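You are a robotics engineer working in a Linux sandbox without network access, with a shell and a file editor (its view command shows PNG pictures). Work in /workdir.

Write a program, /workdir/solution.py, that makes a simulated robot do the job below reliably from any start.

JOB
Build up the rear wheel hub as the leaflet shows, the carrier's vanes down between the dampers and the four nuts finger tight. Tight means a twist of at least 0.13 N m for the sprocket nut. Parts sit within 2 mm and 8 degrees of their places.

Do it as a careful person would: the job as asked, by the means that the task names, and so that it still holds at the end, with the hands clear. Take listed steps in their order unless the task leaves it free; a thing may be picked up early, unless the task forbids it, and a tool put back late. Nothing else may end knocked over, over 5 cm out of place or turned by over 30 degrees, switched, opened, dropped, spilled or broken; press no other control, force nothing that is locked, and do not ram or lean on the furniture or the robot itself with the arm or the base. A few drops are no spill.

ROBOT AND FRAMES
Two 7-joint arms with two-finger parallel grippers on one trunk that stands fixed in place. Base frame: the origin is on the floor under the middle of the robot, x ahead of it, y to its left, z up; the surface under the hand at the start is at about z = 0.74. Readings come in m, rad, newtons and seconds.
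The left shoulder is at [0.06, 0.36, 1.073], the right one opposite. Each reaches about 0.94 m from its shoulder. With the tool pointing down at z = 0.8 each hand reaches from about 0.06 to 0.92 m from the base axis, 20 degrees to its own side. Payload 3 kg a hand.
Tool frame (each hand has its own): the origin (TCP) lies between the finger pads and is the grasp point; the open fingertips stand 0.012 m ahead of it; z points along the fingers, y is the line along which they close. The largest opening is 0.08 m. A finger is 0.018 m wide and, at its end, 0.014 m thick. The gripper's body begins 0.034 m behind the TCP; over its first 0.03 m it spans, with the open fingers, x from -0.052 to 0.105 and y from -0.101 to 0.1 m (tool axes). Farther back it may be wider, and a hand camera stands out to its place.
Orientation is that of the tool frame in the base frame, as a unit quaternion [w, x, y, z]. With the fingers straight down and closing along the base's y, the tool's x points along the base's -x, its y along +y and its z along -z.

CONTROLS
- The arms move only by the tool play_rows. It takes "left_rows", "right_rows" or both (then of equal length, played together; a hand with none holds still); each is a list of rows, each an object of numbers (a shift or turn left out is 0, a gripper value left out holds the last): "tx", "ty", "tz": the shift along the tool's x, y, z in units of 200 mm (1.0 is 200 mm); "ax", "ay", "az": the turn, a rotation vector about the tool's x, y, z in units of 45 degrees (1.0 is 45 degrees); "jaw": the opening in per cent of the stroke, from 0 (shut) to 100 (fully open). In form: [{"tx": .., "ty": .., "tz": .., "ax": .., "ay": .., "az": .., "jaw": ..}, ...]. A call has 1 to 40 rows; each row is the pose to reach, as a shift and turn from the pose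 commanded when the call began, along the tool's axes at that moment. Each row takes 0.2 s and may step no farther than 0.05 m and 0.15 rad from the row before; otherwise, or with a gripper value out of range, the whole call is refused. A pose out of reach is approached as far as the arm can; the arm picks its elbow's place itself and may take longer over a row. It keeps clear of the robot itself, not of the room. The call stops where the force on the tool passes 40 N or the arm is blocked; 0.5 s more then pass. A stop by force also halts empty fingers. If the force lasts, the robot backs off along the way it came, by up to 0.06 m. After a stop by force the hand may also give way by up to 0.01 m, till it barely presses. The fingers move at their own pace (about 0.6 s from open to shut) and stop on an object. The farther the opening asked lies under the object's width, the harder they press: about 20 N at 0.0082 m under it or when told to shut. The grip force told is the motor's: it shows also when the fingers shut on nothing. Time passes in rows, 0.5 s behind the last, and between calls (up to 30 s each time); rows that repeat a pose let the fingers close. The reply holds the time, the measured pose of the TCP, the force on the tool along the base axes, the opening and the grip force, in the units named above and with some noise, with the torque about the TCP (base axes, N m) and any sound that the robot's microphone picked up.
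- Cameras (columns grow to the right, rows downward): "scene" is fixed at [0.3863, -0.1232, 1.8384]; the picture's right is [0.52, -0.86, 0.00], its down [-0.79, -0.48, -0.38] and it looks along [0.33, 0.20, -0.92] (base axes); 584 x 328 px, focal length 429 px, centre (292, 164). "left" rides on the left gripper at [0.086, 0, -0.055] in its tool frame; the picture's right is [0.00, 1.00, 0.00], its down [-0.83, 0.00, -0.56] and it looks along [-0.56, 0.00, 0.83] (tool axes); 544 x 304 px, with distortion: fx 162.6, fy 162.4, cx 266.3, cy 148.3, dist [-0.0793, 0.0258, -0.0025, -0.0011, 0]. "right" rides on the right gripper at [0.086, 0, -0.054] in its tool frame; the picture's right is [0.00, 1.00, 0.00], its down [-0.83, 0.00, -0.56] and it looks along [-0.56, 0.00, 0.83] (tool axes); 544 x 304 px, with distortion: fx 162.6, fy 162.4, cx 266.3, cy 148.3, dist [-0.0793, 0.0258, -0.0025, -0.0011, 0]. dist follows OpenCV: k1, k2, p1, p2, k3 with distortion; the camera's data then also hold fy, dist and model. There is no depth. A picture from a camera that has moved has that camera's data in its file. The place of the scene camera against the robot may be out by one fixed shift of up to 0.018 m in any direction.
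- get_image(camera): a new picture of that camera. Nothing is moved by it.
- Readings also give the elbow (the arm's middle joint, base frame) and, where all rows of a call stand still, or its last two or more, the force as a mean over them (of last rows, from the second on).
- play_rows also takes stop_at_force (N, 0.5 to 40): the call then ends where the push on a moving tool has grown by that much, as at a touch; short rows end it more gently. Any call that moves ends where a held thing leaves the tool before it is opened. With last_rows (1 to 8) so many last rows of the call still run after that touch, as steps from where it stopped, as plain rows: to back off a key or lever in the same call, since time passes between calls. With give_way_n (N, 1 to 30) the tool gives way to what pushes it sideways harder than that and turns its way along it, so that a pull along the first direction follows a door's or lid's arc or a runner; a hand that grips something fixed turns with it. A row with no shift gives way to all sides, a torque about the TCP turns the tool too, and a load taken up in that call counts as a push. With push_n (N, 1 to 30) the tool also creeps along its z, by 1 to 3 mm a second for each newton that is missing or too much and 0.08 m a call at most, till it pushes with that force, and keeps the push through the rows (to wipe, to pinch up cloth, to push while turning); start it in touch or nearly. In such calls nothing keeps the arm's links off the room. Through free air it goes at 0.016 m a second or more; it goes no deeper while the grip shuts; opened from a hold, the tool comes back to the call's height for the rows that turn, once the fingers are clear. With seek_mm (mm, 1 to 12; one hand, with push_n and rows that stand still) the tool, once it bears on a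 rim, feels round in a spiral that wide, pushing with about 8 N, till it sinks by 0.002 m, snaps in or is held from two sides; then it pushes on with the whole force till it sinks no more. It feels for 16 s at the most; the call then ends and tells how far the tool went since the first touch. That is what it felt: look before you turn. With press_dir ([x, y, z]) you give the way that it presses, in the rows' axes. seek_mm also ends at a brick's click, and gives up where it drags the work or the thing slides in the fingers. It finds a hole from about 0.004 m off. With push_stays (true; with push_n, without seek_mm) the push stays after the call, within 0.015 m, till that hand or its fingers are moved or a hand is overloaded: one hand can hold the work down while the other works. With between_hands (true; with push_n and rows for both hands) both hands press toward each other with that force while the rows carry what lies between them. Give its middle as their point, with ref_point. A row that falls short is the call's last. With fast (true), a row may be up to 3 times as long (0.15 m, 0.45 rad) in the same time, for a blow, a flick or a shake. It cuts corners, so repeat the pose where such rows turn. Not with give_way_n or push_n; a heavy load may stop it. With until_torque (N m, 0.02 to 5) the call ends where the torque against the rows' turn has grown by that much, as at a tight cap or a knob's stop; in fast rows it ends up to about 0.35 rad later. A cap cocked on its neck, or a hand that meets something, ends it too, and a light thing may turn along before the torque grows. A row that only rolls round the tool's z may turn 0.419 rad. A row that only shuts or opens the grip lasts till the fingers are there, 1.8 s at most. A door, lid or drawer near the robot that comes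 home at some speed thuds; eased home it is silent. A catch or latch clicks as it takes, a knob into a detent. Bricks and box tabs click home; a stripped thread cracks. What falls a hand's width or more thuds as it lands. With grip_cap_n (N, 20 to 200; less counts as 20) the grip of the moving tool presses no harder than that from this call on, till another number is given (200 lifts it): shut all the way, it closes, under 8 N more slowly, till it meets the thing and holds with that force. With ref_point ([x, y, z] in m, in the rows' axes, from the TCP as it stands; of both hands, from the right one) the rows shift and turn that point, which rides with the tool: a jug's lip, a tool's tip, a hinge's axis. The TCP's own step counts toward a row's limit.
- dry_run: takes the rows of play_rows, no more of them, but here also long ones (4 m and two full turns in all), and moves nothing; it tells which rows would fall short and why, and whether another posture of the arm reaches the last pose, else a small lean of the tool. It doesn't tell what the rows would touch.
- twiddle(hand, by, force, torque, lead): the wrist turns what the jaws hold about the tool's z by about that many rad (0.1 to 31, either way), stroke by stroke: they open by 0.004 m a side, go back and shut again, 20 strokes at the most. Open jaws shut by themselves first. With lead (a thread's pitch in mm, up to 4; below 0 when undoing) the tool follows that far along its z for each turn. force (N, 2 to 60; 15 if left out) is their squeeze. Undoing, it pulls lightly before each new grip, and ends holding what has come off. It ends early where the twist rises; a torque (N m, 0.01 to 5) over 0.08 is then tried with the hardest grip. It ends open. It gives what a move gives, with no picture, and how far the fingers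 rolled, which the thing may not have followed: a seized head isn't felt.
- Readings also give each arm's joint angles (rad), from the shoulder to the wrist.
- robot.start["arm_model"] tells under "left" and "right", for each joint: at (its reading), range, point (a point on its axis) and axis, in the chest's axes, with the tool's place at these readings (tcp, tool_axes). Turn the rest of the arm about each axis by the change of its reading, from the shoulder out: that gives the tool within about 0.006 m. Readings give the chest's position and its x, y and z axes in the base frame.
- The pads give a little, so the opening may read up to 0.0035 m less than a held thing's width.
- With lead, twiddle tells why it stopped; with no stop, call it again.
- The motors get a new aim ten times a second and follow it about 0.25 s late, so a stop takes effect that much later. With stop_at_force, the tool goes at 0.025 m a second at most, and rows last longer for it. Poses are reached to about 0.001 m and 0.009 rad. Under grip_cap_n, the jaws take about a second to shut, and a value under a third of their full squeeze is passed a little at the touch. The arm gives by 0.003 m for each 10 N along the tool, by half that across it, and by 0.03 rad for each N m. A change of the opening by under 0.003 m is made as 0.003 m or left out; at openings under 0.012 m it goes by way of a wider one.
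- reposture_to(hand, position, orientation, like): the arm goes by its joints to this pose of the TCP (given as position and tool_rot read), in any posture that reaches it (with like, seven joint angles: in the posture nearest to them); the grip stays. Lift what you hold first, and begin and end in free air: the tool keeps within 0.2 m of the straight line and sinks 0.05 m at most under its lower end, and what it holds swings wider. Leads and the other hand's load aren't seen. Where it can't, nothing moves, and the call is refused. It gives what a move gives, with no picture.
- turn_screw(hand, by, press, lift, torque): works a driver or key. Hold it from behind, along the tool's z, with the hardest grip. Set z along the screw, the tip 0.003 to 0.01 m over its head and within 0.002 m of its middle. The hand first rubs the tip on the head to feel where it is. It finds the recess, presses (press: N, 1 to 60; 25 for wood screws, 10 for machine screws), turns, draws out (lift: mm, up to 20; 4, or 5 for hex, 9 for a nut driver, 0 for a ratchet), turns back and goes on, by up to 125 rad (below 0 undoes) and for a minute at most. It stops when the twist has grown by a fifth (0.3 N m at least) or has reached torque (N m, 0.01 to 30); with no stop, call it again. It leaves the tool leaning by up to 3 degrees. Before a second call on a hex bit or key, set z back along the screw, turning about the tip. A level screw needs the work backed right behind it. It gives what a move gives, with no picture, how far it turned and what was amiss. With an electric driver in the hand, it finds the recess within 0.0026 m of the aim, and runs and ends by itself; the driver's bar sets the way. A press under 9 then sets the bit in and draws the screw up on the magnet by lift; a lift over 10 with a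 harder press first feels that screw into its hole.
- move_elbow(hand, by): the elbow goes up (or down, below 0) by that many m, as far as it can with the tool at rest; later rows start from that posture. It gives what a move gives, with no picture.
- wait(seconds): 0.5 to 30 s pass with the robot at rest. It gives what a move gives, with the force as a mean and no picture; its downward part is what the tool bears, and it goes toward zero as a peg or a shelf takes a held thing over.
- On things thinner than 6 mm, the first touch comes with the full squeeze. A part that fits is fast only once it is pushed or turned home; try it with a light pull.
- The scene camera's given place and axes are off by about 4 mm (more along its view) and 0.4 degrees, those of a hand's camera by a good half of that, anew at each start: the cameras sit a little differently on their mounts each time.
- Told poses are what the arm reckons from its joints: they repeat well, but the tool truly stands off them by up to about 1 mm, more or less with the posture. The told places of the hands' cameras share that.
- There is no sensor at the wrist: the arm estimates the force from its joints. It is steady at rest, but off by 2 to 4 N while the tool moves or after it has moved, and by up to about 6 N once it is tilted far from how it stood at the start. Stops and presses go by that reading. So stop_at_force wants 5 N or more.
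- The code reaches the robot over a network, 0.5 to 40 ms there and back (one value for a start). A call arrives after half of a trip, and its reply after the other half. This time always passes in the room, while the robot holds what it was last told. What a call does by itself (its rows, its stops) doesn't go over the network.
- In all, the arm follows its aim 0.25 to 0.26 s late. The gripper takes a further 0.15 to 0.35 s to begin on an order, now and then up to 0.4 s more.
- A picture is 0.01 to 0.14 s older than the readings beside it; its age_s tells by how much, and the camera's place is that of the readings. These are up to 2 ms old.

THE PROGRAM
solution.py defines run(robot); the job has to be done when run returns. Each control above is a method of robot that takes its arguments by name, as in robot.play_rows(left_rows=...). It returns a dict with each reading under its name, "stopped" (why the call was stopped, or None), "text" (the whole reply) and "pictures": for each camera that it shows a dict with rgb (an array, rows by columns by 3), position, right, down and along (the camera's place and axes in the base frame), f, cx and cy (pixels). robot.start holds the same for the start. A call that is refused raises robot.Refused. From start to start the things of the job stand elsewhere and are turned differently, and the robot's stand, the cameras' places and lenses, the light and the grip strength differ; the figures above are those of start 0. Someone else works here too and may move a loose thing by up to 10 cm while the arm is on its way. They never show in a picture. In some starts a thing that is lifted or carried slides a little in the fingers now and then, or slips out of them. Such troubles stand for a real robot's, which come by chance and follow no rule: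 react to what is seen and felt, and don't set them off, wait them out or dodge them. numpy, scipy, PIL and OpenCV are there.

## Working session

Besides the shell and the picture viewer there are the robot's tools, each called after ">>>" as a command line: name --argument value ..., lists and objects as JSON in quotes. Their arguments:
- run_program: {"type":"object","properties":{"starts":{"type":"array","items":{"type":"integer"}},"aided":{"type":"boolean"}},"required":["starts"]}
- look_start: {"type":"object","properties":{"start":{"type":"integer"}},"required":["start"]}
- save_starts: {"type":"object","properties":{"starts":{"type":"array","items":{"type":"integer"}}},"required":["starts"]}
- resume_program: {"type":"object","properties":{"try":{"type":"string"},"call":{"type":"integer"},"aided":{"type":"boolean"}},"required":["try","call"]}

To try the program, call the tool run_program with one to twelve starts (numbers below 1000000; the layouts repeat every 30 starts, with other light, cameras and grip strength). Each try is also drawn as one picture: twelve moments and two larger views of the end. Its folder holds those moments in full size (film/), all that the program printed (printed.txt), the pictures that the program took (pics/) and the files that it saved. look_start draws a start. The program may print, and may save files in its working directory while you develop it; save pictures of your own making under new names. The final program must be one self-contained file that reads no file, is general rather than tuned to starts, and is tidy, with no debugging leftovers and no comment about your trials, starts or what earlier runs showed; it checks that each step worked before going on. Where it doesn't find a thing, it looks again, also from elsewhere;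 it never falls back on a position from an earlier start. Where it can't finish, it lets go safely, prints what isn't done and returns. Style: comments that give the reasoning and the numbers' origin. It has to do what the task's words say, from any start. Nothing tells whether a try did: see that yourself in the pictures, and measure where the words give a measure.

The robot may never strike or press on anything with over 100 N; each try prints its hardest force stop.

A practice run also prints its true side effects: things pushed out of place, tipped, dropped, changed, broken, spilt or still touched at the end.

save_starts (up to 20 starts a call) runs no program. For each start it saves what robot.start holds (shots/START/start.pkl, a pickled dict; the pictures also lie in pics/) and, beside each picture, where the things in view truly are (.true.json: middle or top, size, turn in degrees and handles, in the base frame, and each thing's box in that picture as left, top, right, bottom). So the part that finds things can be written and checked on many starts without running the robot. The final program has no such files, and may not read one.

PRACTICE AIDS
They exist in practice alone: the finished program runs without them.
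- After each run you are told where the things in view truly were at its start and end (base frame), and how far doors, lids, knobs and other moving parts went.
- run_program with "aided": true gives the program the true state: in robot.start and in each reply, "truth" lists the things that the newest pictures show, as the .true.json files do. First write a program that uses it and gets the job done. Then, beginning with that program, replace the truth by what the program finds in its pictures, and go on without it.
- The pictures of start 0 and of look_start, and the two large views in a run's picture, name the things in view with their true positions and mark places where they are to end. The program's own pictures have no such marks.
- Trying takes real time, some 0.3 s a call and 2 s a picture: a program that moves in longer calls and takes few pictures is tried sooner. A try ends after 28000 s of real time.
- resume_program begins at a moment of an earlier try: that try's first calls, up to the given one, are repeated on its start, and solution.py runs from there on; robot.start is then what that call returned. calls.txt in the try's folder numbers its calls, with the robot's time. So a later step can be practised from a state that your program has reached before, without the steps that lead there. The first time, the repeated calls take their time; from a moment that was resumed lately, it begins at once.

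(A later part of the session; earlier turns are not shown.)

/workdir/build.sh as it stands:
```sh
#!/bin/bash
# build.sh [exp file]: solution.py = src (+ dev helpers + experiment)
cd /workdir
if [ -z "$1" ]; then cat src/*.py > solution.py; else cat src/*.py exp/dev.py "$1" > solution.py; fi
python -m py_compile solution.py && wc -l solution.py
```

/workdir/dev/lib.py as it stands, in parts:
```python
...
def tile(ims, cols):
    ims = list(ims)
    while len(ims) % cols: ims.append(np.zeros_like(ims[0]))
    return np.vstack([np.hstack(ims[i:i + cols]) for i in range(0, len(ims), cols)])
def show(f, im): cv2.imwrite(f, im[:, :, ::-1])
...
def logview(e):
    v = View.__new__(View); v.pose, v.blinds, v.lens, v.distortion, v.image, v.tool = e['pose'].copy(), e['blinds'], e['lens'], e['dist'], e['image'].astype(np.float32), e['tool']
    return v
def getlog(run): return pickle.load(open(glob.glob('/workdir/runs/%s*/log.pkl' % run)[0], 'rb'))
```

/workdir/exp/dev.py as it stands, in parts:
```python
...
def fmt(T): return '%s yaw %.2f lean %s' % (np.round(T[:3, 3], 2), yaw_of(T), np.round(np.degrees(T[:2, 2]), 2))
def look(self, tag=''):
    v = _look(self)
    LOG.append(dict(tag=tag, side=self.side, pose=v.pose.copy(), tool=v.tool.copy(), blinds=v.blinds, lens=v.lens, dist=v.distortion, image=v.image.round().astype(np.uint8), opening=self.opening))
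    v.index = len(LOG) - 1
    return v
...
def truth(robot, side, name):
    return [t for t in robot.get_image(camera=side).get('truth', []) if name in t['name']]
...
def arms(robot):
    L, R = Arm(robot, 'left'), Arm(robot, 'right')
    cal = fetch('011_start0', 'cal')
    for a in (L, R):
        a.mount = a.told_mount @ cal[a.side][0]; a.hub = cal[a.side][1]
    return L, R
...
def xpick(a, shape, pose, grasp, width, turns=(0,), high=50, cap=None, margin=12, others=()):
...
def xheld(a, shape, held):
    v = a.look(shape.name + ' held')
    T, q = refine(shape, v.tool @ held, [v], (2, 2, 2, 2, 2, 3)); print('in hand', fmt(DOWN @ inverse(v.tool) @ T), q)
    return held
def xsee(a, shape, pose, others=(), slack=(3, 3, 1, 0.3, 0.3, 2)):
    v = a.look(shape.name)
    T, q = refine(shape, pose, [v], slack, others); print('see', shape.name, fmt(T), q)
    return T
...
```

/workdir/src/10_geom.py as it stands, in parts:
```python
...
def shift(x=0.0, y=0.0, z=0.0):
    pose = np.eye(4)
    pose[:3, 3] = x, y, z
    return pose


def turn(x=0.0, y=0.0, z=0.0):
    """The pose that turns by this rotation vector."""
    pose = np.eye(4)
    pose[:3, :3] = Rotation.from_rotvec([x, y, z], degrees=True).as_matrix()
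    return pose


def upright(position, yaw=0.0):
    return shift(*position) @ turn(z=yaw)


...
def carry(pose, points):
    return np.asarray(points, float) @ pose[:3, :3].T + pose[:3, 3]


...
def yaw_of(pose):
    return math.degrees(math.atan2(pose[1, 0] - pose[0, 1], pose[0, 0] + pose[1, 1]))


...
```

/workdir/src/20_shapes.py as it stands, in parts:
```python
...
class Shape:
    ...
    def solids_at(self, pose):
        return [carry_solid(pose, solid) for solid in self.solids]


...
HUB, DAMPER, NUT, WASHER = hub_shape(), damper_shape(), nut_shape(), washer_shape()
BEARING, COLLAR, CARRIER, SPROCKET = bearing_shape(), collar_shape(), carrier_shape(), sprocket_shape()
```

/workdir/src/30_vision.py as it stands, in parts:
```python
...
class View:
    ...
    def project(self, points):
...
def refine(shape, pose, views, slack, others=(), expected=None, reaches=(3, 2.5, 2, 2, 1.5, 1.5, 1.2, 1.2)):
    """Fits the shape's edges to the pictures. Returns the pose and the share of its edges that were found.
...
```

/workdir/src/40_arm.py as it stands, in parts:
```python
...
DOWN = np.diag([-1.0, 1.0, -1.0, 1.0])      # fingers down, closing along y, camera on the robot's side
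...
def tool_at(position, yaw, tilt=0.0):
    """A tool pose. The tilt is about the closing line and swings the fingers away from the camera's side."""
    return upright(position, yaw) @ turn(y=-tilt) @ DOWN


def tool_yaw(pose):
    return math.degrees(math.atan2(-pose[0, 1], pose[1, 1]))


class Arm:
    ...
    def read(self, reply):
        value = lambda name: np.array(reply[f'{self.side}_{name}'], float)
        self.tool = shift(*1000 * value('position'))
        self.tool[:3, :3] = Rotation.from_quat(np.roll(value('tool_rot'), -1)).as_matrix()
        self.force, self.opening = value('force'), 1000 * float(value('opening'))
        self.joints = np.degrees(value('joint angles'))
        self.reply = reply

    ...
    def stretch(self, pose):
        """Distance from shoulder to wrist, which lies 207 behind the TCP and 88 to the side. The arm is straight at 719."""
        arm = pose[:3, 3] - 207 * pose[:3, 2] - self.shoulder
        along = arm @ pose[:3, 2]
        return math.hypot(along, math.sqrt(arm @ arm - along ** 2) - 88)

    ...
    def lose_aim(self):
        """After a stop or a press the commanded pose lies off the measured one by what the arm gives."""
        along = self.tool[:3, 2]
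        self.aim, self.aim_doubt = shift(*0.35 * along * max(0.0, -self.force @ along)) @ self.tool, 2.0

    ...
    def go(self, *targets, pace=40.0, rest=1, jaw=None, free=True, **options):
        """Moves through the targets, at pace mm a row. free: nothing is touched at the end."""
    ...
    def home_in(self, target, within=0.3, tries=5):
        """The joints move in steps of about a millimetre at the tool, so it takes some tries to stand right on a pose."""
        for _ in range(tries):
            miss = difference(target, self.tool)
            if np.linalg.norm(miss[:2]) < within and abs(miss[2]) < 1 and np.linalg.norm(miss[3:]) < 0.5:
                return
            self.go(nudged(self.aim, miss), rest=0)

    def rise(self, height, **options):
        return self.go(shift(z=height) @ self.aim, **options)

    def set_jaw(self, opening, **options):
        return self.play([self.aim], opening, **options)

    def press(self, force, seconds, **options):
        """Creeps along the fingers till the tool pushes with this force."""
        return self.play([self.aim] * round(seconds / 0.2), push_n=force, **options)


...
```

```bash
cd /workdir; tail -40 runs/016_start0/printed.txt | cut -c1-260; ls runs/016_start0 runs/016_start0/pics | head -60; cat dev/mont.py; cat shots/0/pics/*scene*.true.json | head -80
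```

```text
  r t613.3 n8 [680.4  62.8 867.4] y46.2 err [ 0.3  0.2 -0.1] [ 0.  -0.  -0.3] F [-1.  -0.4 -1.7] op 38.6/20 {'stop_at_force': 8}  
  r t616.1 n11 [680.5  62.3 838.8] y46.2 err [ 0.4 -0.3  0.3] [-0.1 -0.2 -0.3] F [-0.8 -2.  -0.3] op 38.6/20 {'stop_at_force': 8}  
  r t617.9 n6 [680.6  62.4 838.8] y46.0 err [ 0.4 -0.1  0.2] [-0.  -0.1 -0.4] F [-4.  -4.2  8.1] op 38.6/20 {'push_n': 12}  
disc 16.308498324636275
  r t619.8 n1 [680.7  62.5 839. ] y46.2 err [0.1 0.1 3. ] [ 0.  -0.   0.2] F [-0.9 -2.1  2.2] op 55.6/0   
  r t620.9 n3 [680.1  62.5 894. ] y46.2 err [-0.5  0.1 -2. ] [ 0.  -0.   0.2] F [-1.4 -1.5  0.4] op 55.6/0   
  r t622.1 n1 [680.1  62.6 894. ] y46.4 err [-0.1  0.1 -0.2] [ 0.  -0.   0.3] F [-1.7 -1.2  0.3] op 79.7/0   
see carrier [680.57  62.62 823.96] yaw 0.83 lean [-0.04 -0.19] 0.7073732718894009
[{'name': 'sprocket carrier', 'centre': [0.68, 0.063, 0.823], 'size': [0.134, 0.134, 0.046], 'yaw': -89.0, 'tilt': 0, 'foot_top_z': [0.8, 0.846]}]
  r t623.1 n2 [680.1  62.5 913.8] y46.4 err [-0.1  0.  -0.4] [ 0.  -0.   0.3] F [-1.4 -2.2 -1.4] op 79.7/0   
  r t626.0 n11 [ 804.9 -284.7  900.1] y45.2 err [-0.1 -0.7  0.1] [0.1 0.1 0.2] F [-1.1 -1.   0. ] op 79.7/0   
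  r t627.3 n4 [ 833.6 -255.6  832.8] y44.7 err [ 0.3  0.1 -0.2] [-0.2 -0.3 -0.3] F [-1.6 -1.   0.5] op 79.7/0   
far [ 805.24 -283.99  769.68] yaw -0.38 lean [-0.    0.04] 0.9880239520958084
  r t628.8 n4 [ 805.7 -284.2  798.4] y44.7 err [ 0.5 -0.2  0.7] [ 0.3 -0.1  0. ] F [-0.1  1.   1.1] op 79.7/0   
near [ 805.24 -284.31  770.21] yaw -0.57 lean [-0.16 -0.05]
both [ 805.18 -284.15  770.07] yaw -0.43 lean [-0.1  -0.05] 0.947945205479452
  r t630.2 n4 [ 805.7 -284.2  773.4] y44.7 err [ 0.5 -0.   0.3] [0.1 0.4 0.1] F [-0.3  0.3  1.4] op 79.7/0   
  r t630.9 n1 [ 804.7 -283.5  772.8] y44.7 err [-0.1  0.6 -0. ] [-0.2 -0.1  0.2] F [0.2 0.6 1.2] op 79.7/0   
  r t631.6 n1 [ 805.6 -284.6  773.2] y44.2 err [0.3 0.2 0.1] [-0.  -0.1 -0.3] F [-0.4 -0.9  2.3] op 79.7/0   
  r t632.5 n1 [ 805.1 -283.5  773.1] y44.7 err [0.2 0.8 0.1] [ 0.1  0.3 -0.2] F [ 0.2 -0.1  1.8] op 79.7/0   
  r t633.2 n1 [ 805.1 -284.2  772.8] y44.7 err [ 0.2  0.8 -0.1] [-0.2 -0.1 -0.1] F [-0.1 -0.4  2.4] op 79.7/0   
  r t634.8 n1 [ 805.  -284.1  772.9] y44.7 err [ 0.1  0.9 -0. ] [-0.1 -0.  -0.1] F [-0.5 -0.7  2. ] op 59.7/20   
held [ 0.08 -0.15 -2.83] yaw -45.09 lean [ 0.12 -0.3 ]
  r t636.1 n4 [ 804.7 -284.2  797.7] y44.7 err [-0.2  0.8 -0.2] [-0.1 -0.  -0.1] F [ 0.  -1.1 -2.4] op 59.7/20   
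in hand [-0.16 -0.03 -2.79] yaw -45.75 lean [-0.01 -0.04] 0.8159509202453987
  r t637.5 n4 [ 804.8 -284.7  913. ] y44.7 err [-0.1 -0.   0.1] [-0. -0. -0.] F [ 0.9 -2.  -1. ] op 59.7/20   
  r t640.5 n12 [680.3  62.7 890.8] y45.9 err [-0.1  0.  -1. ] [ 0.2  0.1 -0. ] F [-0.6 -1.2 -2.9] op 59.7/20   
in hand [-0.18 -0.04 -2.91] yaw -45.52 lean [ 0.06 -0.14] 0.8711656441717791
  r t642.6 n6 [680.3  62.  858.1] y45.9 err [-0.1 -0.7  0.3] [-0.3 -0.2 -0. ] F [-1.6 -0.8  0.9] op 59.7/20 {'stop_at_force': 8}  
  r t643.3 n1 [681.1  63.3 858.1] y45.9 err [0.7 0.3 0.5] [ 0.1 -0.  -0. ] F [-0.7 -1.2  0.2] op 59.7/20   
  r t644.0 n1 [679.3  62.7 858.1] y45.9 err [-0.4  0.3  0.8] [-0.2 -0.3 -0.1] F [-0.4 -0.7 -1.5] op 59.7/20   
  r t644.7 n1 [680.3  62.3 857.2] y45.9 err [-0.5 -0.   0.2] [-0.  -0.2 -0.1] F [-0.4 -1.6 -2.5] op 59.7/20   
  r t645.5 n1 [681.2  62.6 858.1] y45.9 err [ 0.3 -0.1  0.5] [ 0.2 -0.1 -0.1] F [-0.5 -1.9 -3.5] op 59.7/20   
  r t646.2 n1 [680.   63.  858.4] y45.9 err [-0.1  0.2  1.1] [-0.3  0.2 -0.1] F [ 0.4 -2.  -2.4] op 59.7/20   
  r t649.2 n12 [680.1  62.5 837.1] y45.9 err [-0.3 -0.2  0.3] [-0.2 -0.1 -0. ] F [-0.6  1.2 -0.4] op 59.7/20 {'stop_at_force': 8}  
  r t650.3 n1 [680.2  62.5 837.3] y45.9 err [-0.1 -0.1  0.4] [-0.2 -0.1 -0. ] F [0.  0.5 1.3] op 71.8/0   
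  r t651.4 n3 [680.7  62.8 897. ] y45.9 err [0.4 0.2 0.1] [-0.2 -0.1 -0. ] F [ 0.  -2.   1.2] op 71.8/0   
  r t652.4 n1 [680.8  62.8 896.9] y45.9 err [ 0.4  0.1 -0.1] [-0.1 -0.1 -0. ] F [ 0.  -2.1  1.1] op 79.9/0   
see sprocket [680.09  62.03 829.75] yaw 0.69 lean [0.19 0.19] 0.8434343434343434
[{'name': 'sprocket carrier', 'centre': [0.68, 0.063, 0.823], 'size': [0.134, 0.134, 0.046], 'yaw': -89.0, 'tilt': 0, 'foot_top_z': [0.8, 0.846]}, {'name': 'gold sprocket', 'centre': [0.68, 0.063, 0.827], 'size': [0.169, 0.169, 0.006], 'yaw': -89.0, 'tilt': 0,
runs/016_start0:
calls.txt
film
film.png
log.pkl
pics
printed.txt
solution.py

runs/016_start0/pics:
538_left.json
538_left.png
539_right.json
539_right.png
541_right.json
541_right.png
544_right.json
544_right.png
546_right.json
546_right.png
554_right.json
554_right.png
557_right.json
557_right.png
560_right.json
560_right.png
562_right.json
562_right.png
567_right.json
567_right.png
568_right.json
568_right.png
572_right.json
572_right.png
574_right.json
574_right.png
582_right.json
582_right.png
586_right.json
586_right.png
593_right.json
593_right.png
595_right.json
595_right.png
599_right.json
599_right.png
600_right.json
600_right.png
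import sys,cv2,numpy as np
# usage: mont.py out cols scale rot files...
out,cols,scale,rot=sys.argv[1],int(sys.argv[2]),float(sys.argv[3]),int(sys.argv[4])
ims=[]
for f in sys.argv[5:]:
    im=cv2.imread(f)
    if rot and 'scene' not in f: im=im[::-1,::-1]
    im=cv2.resize(im,(int(544*scale),int(304*scale)),interpolation=cv2.INTER_CUBIC)
    cv2.putText(im,f.split('/')[-1],(4,14),0,0.5,(0,255,255),1)
    ims.append(im)
while len(ims)%cols: ims.append(np.zeros_like(ims[0]))
cv2.imwrite(out,np.vstack([np.hstack(ims[i:i+cols]) for i in range(0,len(ims),cols)]))
{"time_s": 0.0, "things": [{"name": "rear wheel hub", "centre": [0.833, 0.059, 0.803], "size": [0.16, 0.16, 0.126], "yaw": -89.0, "tilt": 0, "foot_top_z": [0.74, 0.866], "box": [280, 122, 341, 174]}, {"name": "wheel bearing", "centre": [0.635, -0.308, 0.751], "size": [0.035, 0.035, 0.014], "yaw": -4.0, "tilt": 0, "foot_top_z": [0.744, 0.758], "box": [401, 285, 416, 300]}, {"name": "rubber damper", "centre": [0.627, 0.447, 0.756], "size": [0.028, 0.039, 0.024], "yaw": 0.0, "tilt": 0, "foot_top_z": [0.744, 0.768], "box": [155, 139, 171, 154]}, {"name": "rubber damper", "centre": [0.627, 0.379, 0.756], "size": [0.028, 0.039, 0.024], "yaw": -6.0, "tilt": 0, "foot_top_z": [0.744, 0.768], "box": [175, 150, 191, 166]}, {"name": "rubber damper", "centre": [0.627, 0.311, 0.756], "size": [0.028, 0.039, 0.024], "yaw": 7.0, "tilt": 0, "foot_top_z": [0.744, 0.768], "box": [195, 163, 211, 178]}, {"name": "rubber damper", "centre": [0.627, 0.243, 0.756], "size": [0.028, 0.039, 0.024], "yaw": -2.0, "tilt": 0, "foot_top_z": [0.744, 0.768], "box": [216, 175, 231, 190]}, {"name": "rubber damper", "centre": [0.695, 0.447, 0.756], "size": [0.028, 0.039, 0.024], "yaw": 0.0, "tilt": 0, "foot_top_z": [0.744, 0.768], "box": [170, 120, 186,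 135]}, {"name": "rubber damper", "centre": [0.695, 0.379, 0.756], "size": [0.028, 0.039, 0.024], "yaw": -6.0, "tilt": 0, "foot_top_z": [0.744, 0.768], "box": [190, 131, 205, 147]}, {"name": "rubber damper", "centre": [0.695, 0.311, 0.756], "size": [0.028, 0.039, 0.024], "yaw": 7.0, "tilt": 0, "foot_top_z": [0.744, 0.768], "box": [210, 143, 225, 158]}, {"name": "rubber damper", "centre": [0.695, 0.243, 0.756], "size": [0.028, 0.039, 0.024], "yaw": -2.0, "tilt": 0, "foot_top_z": [0.744, 0.768], "box": [230, 155, 245, 170]}, {"name": "sprocket carrier", "centre": [0.676, -0.152, 0.767], "size": [0.134, 0.134, 0.046], "yaw": -90.0, "tilt": 0, "foot_top_z": [0.744, 0.79]}, {"name": "gold sprocket", "centre": [0.805, -0.284, 0.767], "size": [0.169, 0.169, 0.006], "yaw": -90.0, "tilt": 0, "foot_top_z": [0.764, 0.77], "box": [415, 196, 464, 261]}, {"name": "steel washer", "centre": [0.825, 0.435, 0.753], "size": [0.022, 0.022, 0.003], "yaw": -90.0, "tilt": 0, "foot_top_z": [0.752, 0.755], "box": [203, 94, 211, 101]}, {"name": "steel washer", "centre": [0.825, 0.375, 0.753], "size": [0.022, 0.022, 0.003], "yaw": -90.0, "tilt": 0, "foot_top_z": [0.752, 0.755], "box": [220, 103, 228, 110]}, {"name": "steel washer", "centre": [0.825, 0.315, 0.753], "size": [0.022, 0.022, 0.003], "yaw": -90.0, "tilt": 0, "foot_top_z": [0.752, 0.755], "box": [237, 113, 245, 120]}, {"name": "steel washer", "centre": [0.825, 0.255, 0.753], "size": [0.022, 0.022, 0.003], "yaw": -90.0, "tilt": 0, "foot_top_z": [0.752, 0.755], "box": [255, 122, 262, 130]}]}
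```

View /workdir/start0/pics/000_scene.png

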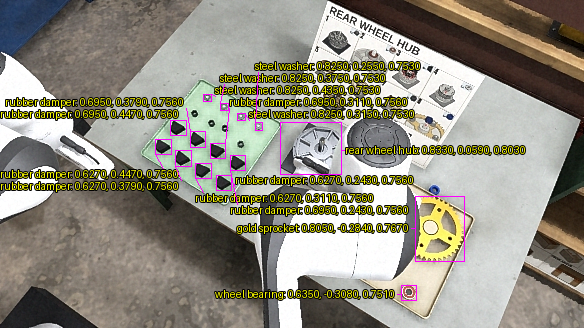

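```bash
cd /workdir; cat > exp/e7.py <<'EOF'
def body_(robot):
    L, R = arms(robot)
    R.go(tool_at((600, -300, 950), 0))
    car = upright((680.3, 62.5, L.hub[2, 3] + 16.5), 0.8)
    spr = car @ shift(z=6)
    for k, (y, h) in enumerate(((254, 7), (314, 7), (374, 5), (434, 8.5))):
        L.go(tool_at((800, y, 880), 0))
        print('stretch', L.stretch(tool_at((824.5, y, 760), 0)), L.stretch(tool_at((864.5, y, 810), 0)))
        held = xpick(L, WASHER, upright((824.5, y, 754.5), 0), tool_at((0, 0, h), 0), 22, high=40, margin=8)
        L.rise(110)
        xheld(L, WASHER, held)
        def over(z): return upright((spr @ turn(z=90 * k) @ shift(54.1, 0, z))[:3, 3], 0) @ shift(z=h) @ DOWN
        L.go(over(60), rest=2)
        spr = xsee(L, SPROCKET, spr, CARRIER.solids_at(car)[1:], slack=(3, 3, 1, 0.3, 0.3, 2))
        spr = upright(spr[:3, 3], yaw_of(spr))
        L.go(over(15.7 + 2.5 + 3), pace=10); L.home_in(over(15.7 + 2.5 + 3))
        v = L.look('above')
        print('spr', fmt(refine(SPROCKET, spr, [v], (3, 3, 1, 0.3, 0.3, 2), CARRIER.solids_at(car)[1:])[0]))
        s = L.go(over(9), pace=2, stop_at_force=6)
        L.look('down')
        if s:
            L.press(10, 1.0, seek_mm=3)
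            print(L.reply['text'])
            L.look('seek')
        L.set_jaw(32); L.rise(30, jaw=32); L.look('after'); L.rise(30)
    print(truth(robot, 'left', 'washer'))
EOF
./build.sh exp/e7.py
```

```text
665 solution.py
```

>>> resume_program --try "016_start0" --call 543 --aided true

```text
start 0: the program ran to its end; ended at 755 s after 110 calls; force stops 0; side effects: none; picture: runs/017_start0/film.png
truly, at the start (base frame, m): rear wheel hub middle [0.833, 0.059, 0.803], turned -89.0 degrees; wheel bearing middle [0.635, -0.308, 0.751], turned -4.0 degrees; rubber damper middle [0.627, 0.447, 0.756], turned 0.0 degrees; rubber damper middle [0.627, 0.379, 0.756], turned -6.0 degrees; rubber damper middle [0.627, 0.311, 0.756], turned 7.0 degrees; rubber damper middle [0.627, 0.243, 0.756], turned -2.0 degrees; rubber damper middle [0.695, 0.447, 0.756], turned 0.0 degrees; rubber damper middle [0.695, 0.379, 0.756], turned -6.0 degrees; rubber damper middle [0.695, 0.311, 0.756], turned 7.0 degrees; rubber damper middle [0.695, 0.243, 0.756], turned -2.0 degrees; sprocket carrier middle [0.676, -0.152, 0.767], turned -90.0 degrees; gold sprocket middle [0.805, -0.284, 0.767], turned -90.0 degrees; steel washer middle [0.825, 0.435, 0.753], turned -90.0 degrees; steel washer middle [0.825, 0.375, 0.753], turned -90.0 degrees; steel washer middle [0.825, 0.315, 0.753], turned -90.0 degrees; steel washer middle [0.825, 0.255, 0.753], turned -90.0 degrees
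truly, at the end (base frame, m): rear wheel hub middle [0.68, 0.063, 0.803], turned -89.0 degrees; rubber damper middle [0.664, 0.022, 0.804], turned -111.0 degrees; rubber damper middle [0.64, 0.045, 0.804], turned -156.0 degrees; sprocket carrier middle [0.68, 0.063, 0.823], turned -89.0 degrees; gold sprocket middle [0.68, 0.063, 0.827], turned -89.0 degrees; steel washer middle [0.681, 0.008, 0.831], turned -89.0 degrees; steel washer middle [0.626, 0.062, 0.831], turned -90.0 degrees; steel washer middle [0.68, 0.117, 0.831], turned -90.0 degrees; steel washer middle [0.734, 0.063, 0.831], turned -90.0 degrees; blue axle collar middle [0.912, -0.254, 0.747], turned -160.0 degrees; sprocket nut middle [0.763, 0.435, 0.749], turned -90.0 degrees; sprocket nut middle [0.763, 0.375, 0.749], turned -90.0 degrees; sprocket nut middle [0.77, 0.333, 0.749], turned 0.0 degrees; sprocket nut middle [0.752, 0.267, 0.749], turned 17.0 degrees; beige sprocket tray middle [0.75, -0.226, 0.755], turned -90.0 degrees; rear hub leaflet middle [1.053, 0.003, 0.873], turned -90.0 degrees
0.   0.9] [ 0.2 -0.1  0. ] F [-1.5 -0.5 -0.1] op 38.1/0   
  l t737.7 n1 [824.2 433.7 763.5] y-0.1 err [-0.2 -0.1  0.9] [ 0.4 -0.2 -0.1] F [-1.5 -0.8 -0.2] op 38.1/0   
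  l t738.4 n1 [823.3 434.1 763.8] y-0.1 err [-0.8  0.2  1.2] [ 0.1 -0.1 -0.2] F [-1.6 -1.   0. ] op 38.1/0   
  l t739.2 n1 [824.2 433.7 763.6] y0.2 err [-0.4  0.1  1.4] [ 0.1 -0.2  0.1] F [-1.7 -1.   0.1] op 38.1/0   
  l t740.0 n1 [824.  433.8 763.1] y0.2 err [-0.3  0.   1. ] [ 0.1 -0.2  0.3] F [-2.1 -1.   0.1] op 38.1/0   
  l t741.1 n1 [824.  433.8 763.1] y-0.3 err [-0.3  0.   1. ] [ 0.1 -0.2 -0.3] F [-2.3 -0.9 -0.1] op 21.1/20   
held [-0.11  0.02 -8.13] yaw 0.34 lean [0. 0.]
  l t742.4 n4 [823.7 433.6 787.9] y-0.3 err [-0.6 -0.2  0.8] [ 0.1 -0.2 -0.3] F [-0.4 -1.8 -0.1] op 21.1/19   
in hand [-0.26 -0.15 -7.83] yaw 0.34 lean [ 0.51 -0.17] 0.9
  l t743.8 n4 [823.9 433.5 898.4] y-0.3 err [-0.2 -0.2  1. ] [ 0.  -0.1 -0.2] F [-0.1 -0.7 -0.6] op 21.1/20   
in hand [ 0.24 -0.16 -8.16] yaw 0.34 lean [0.46 0.38] 0.975
  l t747.2 n14 [679.7   7.4 898.6] y0.3 err [ 1.  -0.2  0.5] [-0.   0.1  0.3] F [-1.8 -0.9  0.1] op 21.1/20   
see sprocket [679.13  61.99 829.29] yaw 0.37 lean [-0.02  0.  ] 0.6201117318435754
  l t748.8 n5 [679.5   7.5 858.1] y-0.3 err [ 0.  -0.4 -0.9] [-0.   0.1 -0.3] F [-1.  -0.9  1.3] op 21.1/20   
  l t749.5 n1 [679.5   7.6 859.5] y0.2 err [ 0.  -0.5  0.1] [-0.   0.2  0.1] F [-0.6 -0.2  1.2] op 21.1/20   
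spr [679.05  62.1  829.44] yaw 0.08 lean [-0.01  0.03]
  l t751.8 n8 [679.5   7.3 847.3] y0.2 err [ 0.  -0.6  0.5] [-0.   0.1  0.2] F [-1.5 -0.2  0.5] op 21.1/20 {'stop_at_force': 6}  
  l t752.9 n1 [679.5   7.3 847.3] y0.2 err [ 0.  -0.4  0.3] [-0.   0.1  0.1] F [-1.5 -0.2  0.6] op 32.1/0   
  l t753.9 n2 [679.4   8.1 876.9] y0.2 err [-0.1  0.4 -0.1] [-0.   0.1  0.1] F [-0.4 -1.3 -0.3] op 32.1/0   
  l t754.8 n2 [679.4   7.7 907.2] y0.2 err [-0.1 -0.1  0.2] [-0.   0.   0.1] F [ 0.2 -1.6 -0.2] op 32.1/0   
[{'name': 'steel washer', 'centre': [0.681, 0.008, 0.831], 'size': [0.022, 0.022, 0.003], 'yaw': -89.0, 'tilt': 0, 'foot_top_z': [0.83, 0.833]}, {'name': 'steel washer', 'centre': [0.626, 0.062, 0.831], 'size': [0.022, 0.022, 0.003], 'yaw': -90.0, 'tilt': 0, 'foot_top_z': [0.83, 0.833]}, {'name': 'steel washer', 'centre': [0.68, 0.117, 0.831], 'size': [0.022, 0.022, 0.003], 'yaw': -90.0, 'tilt': 0, 'foot_top_z': [0.83, 0.833]}, {'name': 'steel washer', 'centre': [0.734, 0.063, 0.831], 'size': [0.022, 0.022, 0.003], 'yaw': -90.0, 'tilt': 0, 'foot_top_z': [0.83, 0.833]}]
```

```bash
cd /workdir; grep -v "n1 \[" runs/017_start0/printed.txt | cut -c1-200; tail -2 runs/017_start0/calls.txt
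cat > dev/seq.py <<'EOF'
# seq.py run out tagfilter... : crops about the TCP of logged looks
from lib import *
run, out = sys.argv[1:3]; tags = sys.argv[3:]
ims = []
for i, e in enumerate(getlog(run)):
    if tags and e['tag'] not in tags and str(i) not in tags: continue
    v = logview(e); c = v.project(carry(v.tool, [(0, 0, 12)]))[0]; s = 3.2; size = 400
    M = np.float32([[-s, 0, c[0] * s + size / 2], [0, -s, c[1] * s + size / 2]])
    im = cv2.warpAffine(e['image'], M, (size, size), flags=cv2.INTER_CUBIC)
    cv2.putText(im, '%d %s' % (i, e['tag']), (4, 16), 0, 0.5, (255, 255, 0), 1); ims.append(im)
show(out, tile(ims, 4))
EOF
cd dev; python seq.py 017 ../tmp/a.png above down after
```

```text
  r t655.3 n11 [ 600.2 -300.2  949.7] y0.1 err [ 0.2 -0.2 -0.3] [0.1 0.3 0.1] F [-0.6 -1.1  0.9] op 79.9/0   
  l t657.4 n7 [799.6 253.8 878.7] y-0.0 err [-0.4 -0.2 -1.3] [0.  0.2 0. ] F [ 0.  -0.7 -0.1] op 79.9/0   
stretch 691.9805304184765 725.617317713568
  l t658.6 n5 [858.2 254.6 809.7] y0.0 err [-6.3  0.6  8.2] [ 0.1 -0.1  0. ] F [-0.7 -0.7  2. ] op 79.9/0   
far [824.1  253.98 754.92] yaw -0.00 lean [-0.02  0.01] 0.9807692307692307
  l t660.2 n4 [823.7 253.8 785.9] y-0.0 err [-0.4 -0.2 -1. ] [0.2 0.2 0. ] F [-0.6  0.6  0.7] op 38.3/0   
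near [823.44 253.77 755.11] yaw -0.00 lean [-0.   -0.02]
both [824.29 253.95 754.43] yaw -0.01 lean [-0.03  0.01] 0.9134615384615384
  l t661.6 n4 [823.9 253.9 760.3] y-0.0 err [-0.4 -0.  -1.1] [0.2 0.2 0. ] F [-1.   0.   0.3] op 38.3/0   
held [-0.01  0.67 -6.36] yaw -0.01 lean [ 0.   -0.23]
  l t667.7 n4 [824.6 253.2 786.1] y-0.0 err [-0.2 -0.3 -1.3] [-0.1 -0.1  0. ] F [-0.3 -0.1 -0.6] op 21.1/20   
in hand [-0.22 -0.23 -6.17] yaw -0.01 lean [-0.59  0.45] 0.85
  l t669.1 n4 [824.9 253.6 896.2] y0.0 err [ 0.2  0.2 -0.8] [0.  0.1 0. ] F [ 0.6 -0.5 -0.1] op 21.1/20   
in hand [-0.34 -0.27 -6.04] yaw -0.01 lean [-0.97  0.64] 0.875
  l t671.3 n8 [733.7  62.9 895. ] y-0.0 err [-0.7 -0.4 -1.1] [-0.   0.3  0. ] F [-1.2 -0.3  0.1] op 21.1/20   
see sprocket [679.05  62.31 828.28] yaw 0.47 lean [-0.08  0.14] 0.9567567567567568
  l t672.9 n5 [733.4  63.2 857. ] y0.0 err [0.3 0.4 0.5] [ 0.2 -0.2  0. ] F [ 0.1 -1.   1. ] op 21.1/20   
spr [679.02  62.2  828.62] yaw 0.34 lean [-0.08  0.12]
  l t678.0 n8 [732.9  62.7 843.9] y-0.0 err [-0.2 -0.1 -0.4] [-0.   0.2 -0. ] F [-0.1 -0.4  2.6] op 21.1/20 {'stop_at_force': 6}  
  l t680.1 n2 [733.4  62.6 874.5] y-0.0 err [ 0.4 -0.1  0.4] [-0.1 -0.2  0. ] F [-1.3 -1.4  0.9] op 32.1/0   
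  l t681.0 n2 [733.2  62.8 905.1] y-0.0 err [0.  0.1 0.8] [-0.1 -0.1  0. ] F [ 0.1 -0.5  1.4] op 32.1/0   
  l t683.3 n8 [800.  314.1 880.4] y-0.0 err [0.  0.1 0.4] [-0.2 -0.  -0. ] F [-0.6 -2.4 -0.3] op 32.1/0   
stretch 686.1201802252348 719.9951255551545
  l t685.2 n5 [863.6 314.1 801. ] y0.0 err [-0.9  0.1 -0.5] [ 0.3 -0.2 -0. ] F [ 0.3 -0.7  0.2] op 79.9/0   
far [824.43 314.01 754.37] yaw -0.00 lean [-0.01  0.01] 0.9038461538461539
  l t686.7 n4 [825.1 313.9 786.3] y-0.1 err [ 0.7 -0.1 -0.1] [ 0.1 -0.1 -0.1] F [-0.3 -0.4  0.7] op 37.5/0   
near [824.42 313.83 754.62] yaw -0.00 lean [ 0.01 -0.01]
both [824.27 313.91 754.76] yaw -0.01 lean [0.02 0.01] 0.8846153846153846
  l t688.1 n4 [824.8 313.9 761.2] y-0.1 err [ 0.5 -0.  -0.6] [ 0.1 -0.1 -0.1] F [-0.7 -1.1  0.5] op 37.5/0   
held [ 0.52 -0.06 -7.34] yaw 0.11 lean [-0.34 -0.23]
  l t694.6 n4 [824.1 314.  787. ] y-0.1 err [0.6 0.5 0.2] [-0.   0.3 -0.1] F [ 0.4 -0.3 -0.7] op 21.1/20   
in hand [ 0.35 -0.26 -7.37] yaw 0.10 lean [-0.21  0.25] 0.875
  l t696.0 n4 [824.3 313.8 897.4] y-0.1 err [0.6 0.1 0.5] [-0.   0.2 -0.1] F [-0.3 -0.2 -1. ] op 21.1/20   
in hand [ 0.5  -0.32 -7.5 ] yaw 0.10 lean [-0.44  0.27] 0.9
  l t698.4 n9 [678.9 116.  895. ] y-0.1 err [ 0.3 -0.4 -0.3] [-0.1  0.1 -0.1] F [-0.6 -1.   0.7] op 21.1/20   
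see sprocket [678.82  61.78 828.63] yaw 0.62 lean [-0.04  0.16] 0.8520710059171598
  l t700.0 n5 [678.1 115.8 857.1] y0.0 err [-0.1 -0.1  0.3] [ 0.2 -0.2 -0. ] F [-0.9 -0.7  0.4] op 21.1/20   
spr [678.69  61.86 829.27] yaw 0.62 lean [-0.06  0.08]
  l t702.1 n8 [678.5 116.3 844.5] y0.0 err [ 0.3  0.4 -0.1] [ 0.2 -0.2 -0. ] F [ 0.2 -1.4  0.7] op 21.1/20 {'stop_at_force': 6}  
  l t704.2 n2 [678.5 116.2 874.6] y0.0 err [0.2 0.2 0. ] [ 0.  -0.2 -0. ] F [ 0.1 -0.9  0.3] op 32.1/0   
  l t705.2 n2 [678.8 116.1 905.1] y0.0 err [0.4 0.  0.5] [ 0.  -0.2 -0. ] F [-0.8 -0.2 -0.5] op 32.1/0   
  l t707.7 n9 [799.3 374.8 878.8] y0.3 err [-0.7  0.8 -1.2] [-0.   0.1  0.3] F [-0.4 -0.3  0.7] op 32.1/0   
stretch 684.8807857869035 718.8065193218135
  l t709.5 n5 [864.3 373.4 799.6] y-0.1 err [-0.2 -0.6  0.1] [-0.3 -0.  -0.1] F [-0.7  0.2  0.7] op 79.9/0   
far [824.07 374.02 755.19] yaw -0.00 lean [-0.    0.01] 0.9423076923076923
  l t711.0 n4 [823.8 373.9 784.7] y-0.1 err [-0.3 -0.1 -0.5] [-0.1 -0.2 -0.1] F [-0.5 -1.1  0.9] op 37.5/0   
near [823.43 373.76 755.17] yaw -0.00 lean [-0.   -0.02]
both [824.38 373.9  754.41] yaw -0.01 lean [-0.02  0.02] 0.9038461538461539
  l t712.5 n4 [824.2 374.  759.8] y-0.0 err [-0.2  0.1  0.4] [-0.1 -0.2  0. ] F [ 0.  -0.9  0.8] op 37.5/0   
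held [ 0.28  0.08 -4.99] yaw -0.01 lean [0.   0.23]
  l t714.9 n4 [824.5 373.8 784. ] y-0.0 err [ 0.2 -0.1 -0.5] [0.3 0.1 0. ] F [-0.8 -0.8 -0.2] op 21.3/20   
in hand [-0.01 -0.1  -4.48] yaw -0.01 lean [-0.16  0.71] 0.975
  l t716.3 n4 [824.8 373.8 895.1] y-0.0 err [ 0.4 -0.1  0.7] [0.2 0.1 0. ] F [-1.  -0.8  0.1] op 21.3/19   
in hand [-0.11 -0.23 -4.44] yaw -0.01 lean [-0.27  0.61] 0.95
  l t719.3 n12 [625.1  60.7 894.4] y0.1 err [ 0.4 -0.5  0.8] [0.1 0.3 0.1] F [ 0.7 -0.5 -0.2] op 21.3/20   
see sprocket [678.35  61.69 829.58] yaw 0.33 lean [-0.06 -0.05] 0.7151162790697675
  l t720.9 n5 [624.3  61.7 855.6] y0.1 err [ 0.1  0.3 -0.2] [ 0.  -0.3  0.1] F [-1.  -1.1  1.1] op 21.3/20   
spr [678.57  61.45 829.46] yaw -0.01 lean [-0.05  0.08]
  l t725.3 n8 [624.6  61.2 843.1] y0.1 err [ 0.4 -0.2 -0.5] [-0.3  0.1  0.1] F [-0.4 -1.   1.2] op 21.3/20 {'stop_at_force': 6}  
  l t727.4 n2 [624.4  61.7 873.7] y0.1 err [0.  0.4 0.3] [-0.2  0.1  0.1] F [-0.9 -1.8  0.1] op 32.1/0   
  l t728.3 n2 [624.5  61.3 903.9] y0.1 err [ 0.1 -0.1  0.4] [-0.1  0.   0. ] F [-1.  -0.2  0.5] op 32.1/0   
  l t731.4 n12 [800.9 433.3 881. ] y-0.2 err [ 0.9 -0.7  1. ] [-0.1 -0.2 -0.2] F [-0.6 -1.6  0.6] op 32.1/0   
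stretch 688.2843806398043 722.0709944151707
  l t733.2 n5 [861.2 434.1 805.8] y-0.2 err [-3.3  0.1  2.8] [ 0.2  0.1 -0.2] F [-1.1  0.3 -0.3] op 79.9/0   
far [823.78 433.97 755.2 ] yaw -0.00 lean [0.   0.01] 0.9038461538461539
  l t734.8 n4 [822.1 433.7 790. ] y0.2 err [-1.7 -0.3  1.3] [0.2 0.3 0.2] F [-0.5 -0.5  0.1] op 38.1/0   
near [823.54 433.65 755.26] yaw -0.00 lean [ 0.01 -0.03]
both [823.89 433.82 754.97] yaw -0.00 lean [ 0.   -0.01] 0.8653846153846154
  l t736.2 n4 [822.6 433.6 764.4] y0.2 err [-1.3 -0.2  0.9] [-0.2  0.   0.2] F [-1.4  0.1  0.4] op 38.1/0   
held [-0.11  0.02 -8.13] yaw 0.34 lean [0. 0.]
  l t742.4 n4 [823.7 433.6 787.9] y-0.3 err [-0.6 -0.2  0.8] [ 0.1 -0.2 -0.3] F [-0.4 -1.8 -0.1] op 21.1/19   
in hand [-0.26 -0.15 -7.83] yaw 0.34 lean [ 0.51 -0.17] 0.9
  l t743.8 n4 [823.9 433.5 898.4] y-0.3 err [-0.2 -0.2  1. ] [ 0.  -0.1 -0.2] F [-0.1 -0.7 -0.6] op 21.1/20   
in hand [ 0.24 -0.16 -8.16] yaw 0.34 lean [0.46 0.38] 0.975
  l t747.2 n14 [679.7   7.4 898.6] y0.3 err [ 1.  -0.2  0.5] [-0.   0.1  0.3] F [-1.8 -0.9  0.1] op 21.1/20   
see sprocket [679.13  61.99 829.29] yaw 0.37 lean [-0.02  0.  ] 0.6201117318435754
  l t748.8 n5 [679.5   7.5 858.1] y-0.3 err [ 0.  -0.4 -0.9] [-0.   0.1 -0.3] F [-1.  -0.9  1.3] op 21.1/20   
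spr [679.05  62.1  829.44] yaw 0.08 lean [-0.01  0.03]
  l t751.8 n8 [679.5   7.3 847.3] y0.2 err [ 0.  -0.6  0.5] [-0.   0.1  0.2] F [-1.5 -0.2  0.5] op 21.1/20 {'stop_at_force': 6}  
  l t753.9 n2 [679.4   8.1 876.9] y0.2 err [-0.1  0.4 -0.1] [-0.   0.1  0.1] F [-0.4 -1.3 -0.3] op 32.1/0   
  l t754.8 n2 [679.4   7.7 907.2] y0.2 err [-0.1 -0.1  0.2] [-0.   0.   0.1] F [ 0.2 -1.6 -0.2] op 32.1/0   
[{'name': 'steel washer', 'centre': [0.681, 0.008, 0.831], 'size': [0.022, 0.022, 0.003], 'yaw': -89.0, 'tilt': 0, 'foot_top_z': [0.83, 0.833]}, {'name': 'steel washer', 'centre': [0.626, 0.062, 0.831
652 754.8 s play_rows
653 754.8 s get_image
```

View /workdir/tmp/a.png

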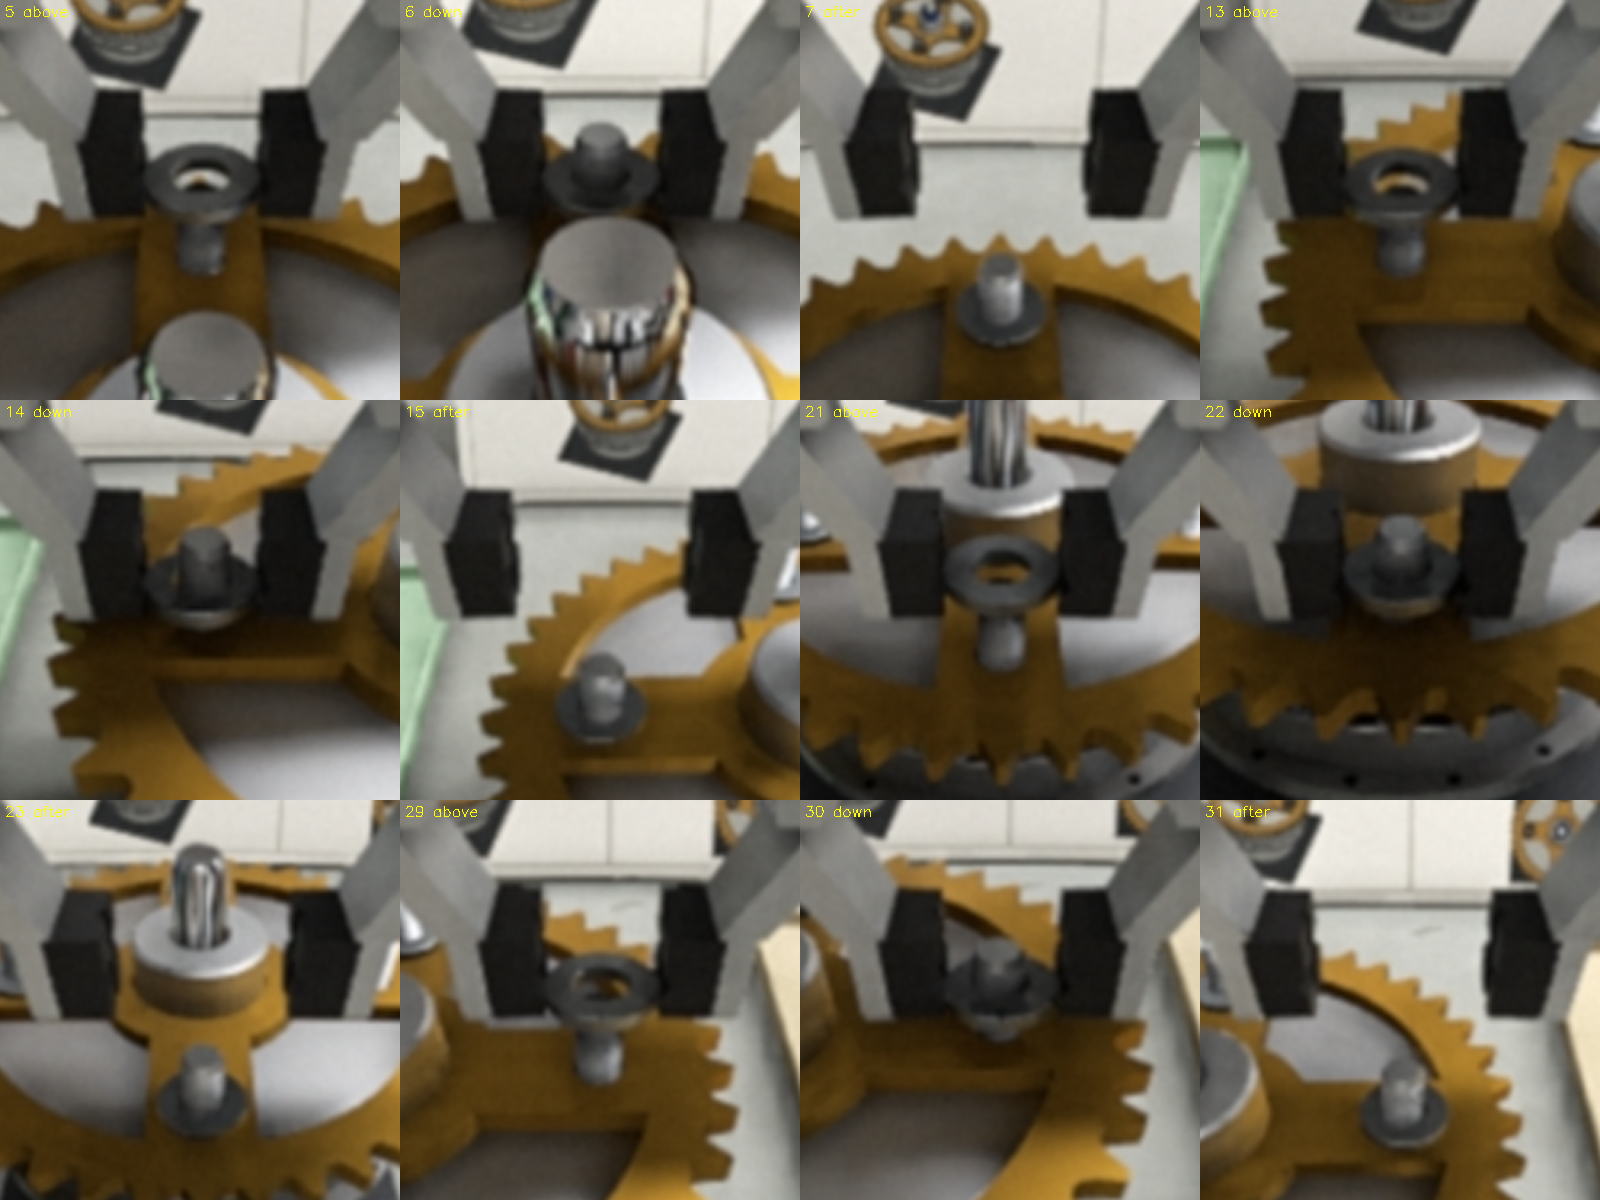

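```bash
cd /workdir; cat > exp/e8.py <<'EOF'
def twiddle(a, **o):
    t0 = a.reply['clock']; z0 = a.tool[2, 3]
    a.read(a.robot.twiddle(hand=a.side, **o)); a.lose_aim()
    r = a.reply
    print('TW', o, 'dt %.1f' % (r['clock'] - t0), np.round(a.tool[:3, 3], 1), 'y%.1f' % tool_yaw(a.tool), 'dz %.2f' % (a.tool[2, 3] - z0), 'F', a.force, 'op %.1f' % a.opening, r['stopped'],
          [l for l in r['text'].split('\n') if not l.startswith(('left', 'right', 'chest', 'clock', 'stopped in'))], [k for k in r if not k.startswith(('left', 'right', 'chest'))])
def body_(robot):
    L, R = arms(robot)
    car = upright((679.3, 62.1, L.hub[2, 3] + 16.5), 0.5)
    spr = car @ shift(z=6)
    for k, (x, y) in enumerate(((751.3, 266),)):
        L.go(tool_at((x, y, 900), 0))
        h = 3.5
        held = xpick(L, NUT, upright((x, y, 755), 0), tool_at((0, 0, h), 0), 17, turns=range(-30, 30, 5), high=40, margin=8)
        L.rise(115)
        xheld(L, NUT, held)
        def over(z): return upright((spr @ turn(z=90 * k + 90) @ shift(54.1, 0, z))[:3, 3], 0) @ shift(z=h) @ DOWN
        L.go(over(60), rest=2)
        spr = xsee(L, SPROCKET, spr, CARRIER.solids_at(car)[1:], slack=(3, 3, 0.3, 0.3, 0.3, 2))
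        spr = upright(spr[:3, 3], yaw_of(spr))
        L.go(over(15.7 + 11 + 3), pace=10); L.home_in(over(15.7 + 11 + 3))
        v = L.look('above')
        s = L.go(over(18), pace=1.5, stop_at_force=6)
        L.look('down')
        L.press(10, 1.0); print('nut top over sprocket', L.tool[2, 3] - h - spr[2, 3])
        L.look('down')
        print(truth(robot, 'left', 'nut'))
        twiddle(L, by=6.3, lead=1.5)
        L.look('tw')
        print(truth(robot, 'left', 'nut'))
        twiddle(L, by=12.6, lead=1.5)
        L.look('tw')
        print(truth(robot, 'left', 'nut'))
        for i in range(3):
            twiddle(L, by=31, lead=1.5, torque=0.2)
            L.look('tw')
            print(truth(robot, 'left', 'nut'))
EOF
./build.sh exp/e8.py
```

```text
676 solution.py
```

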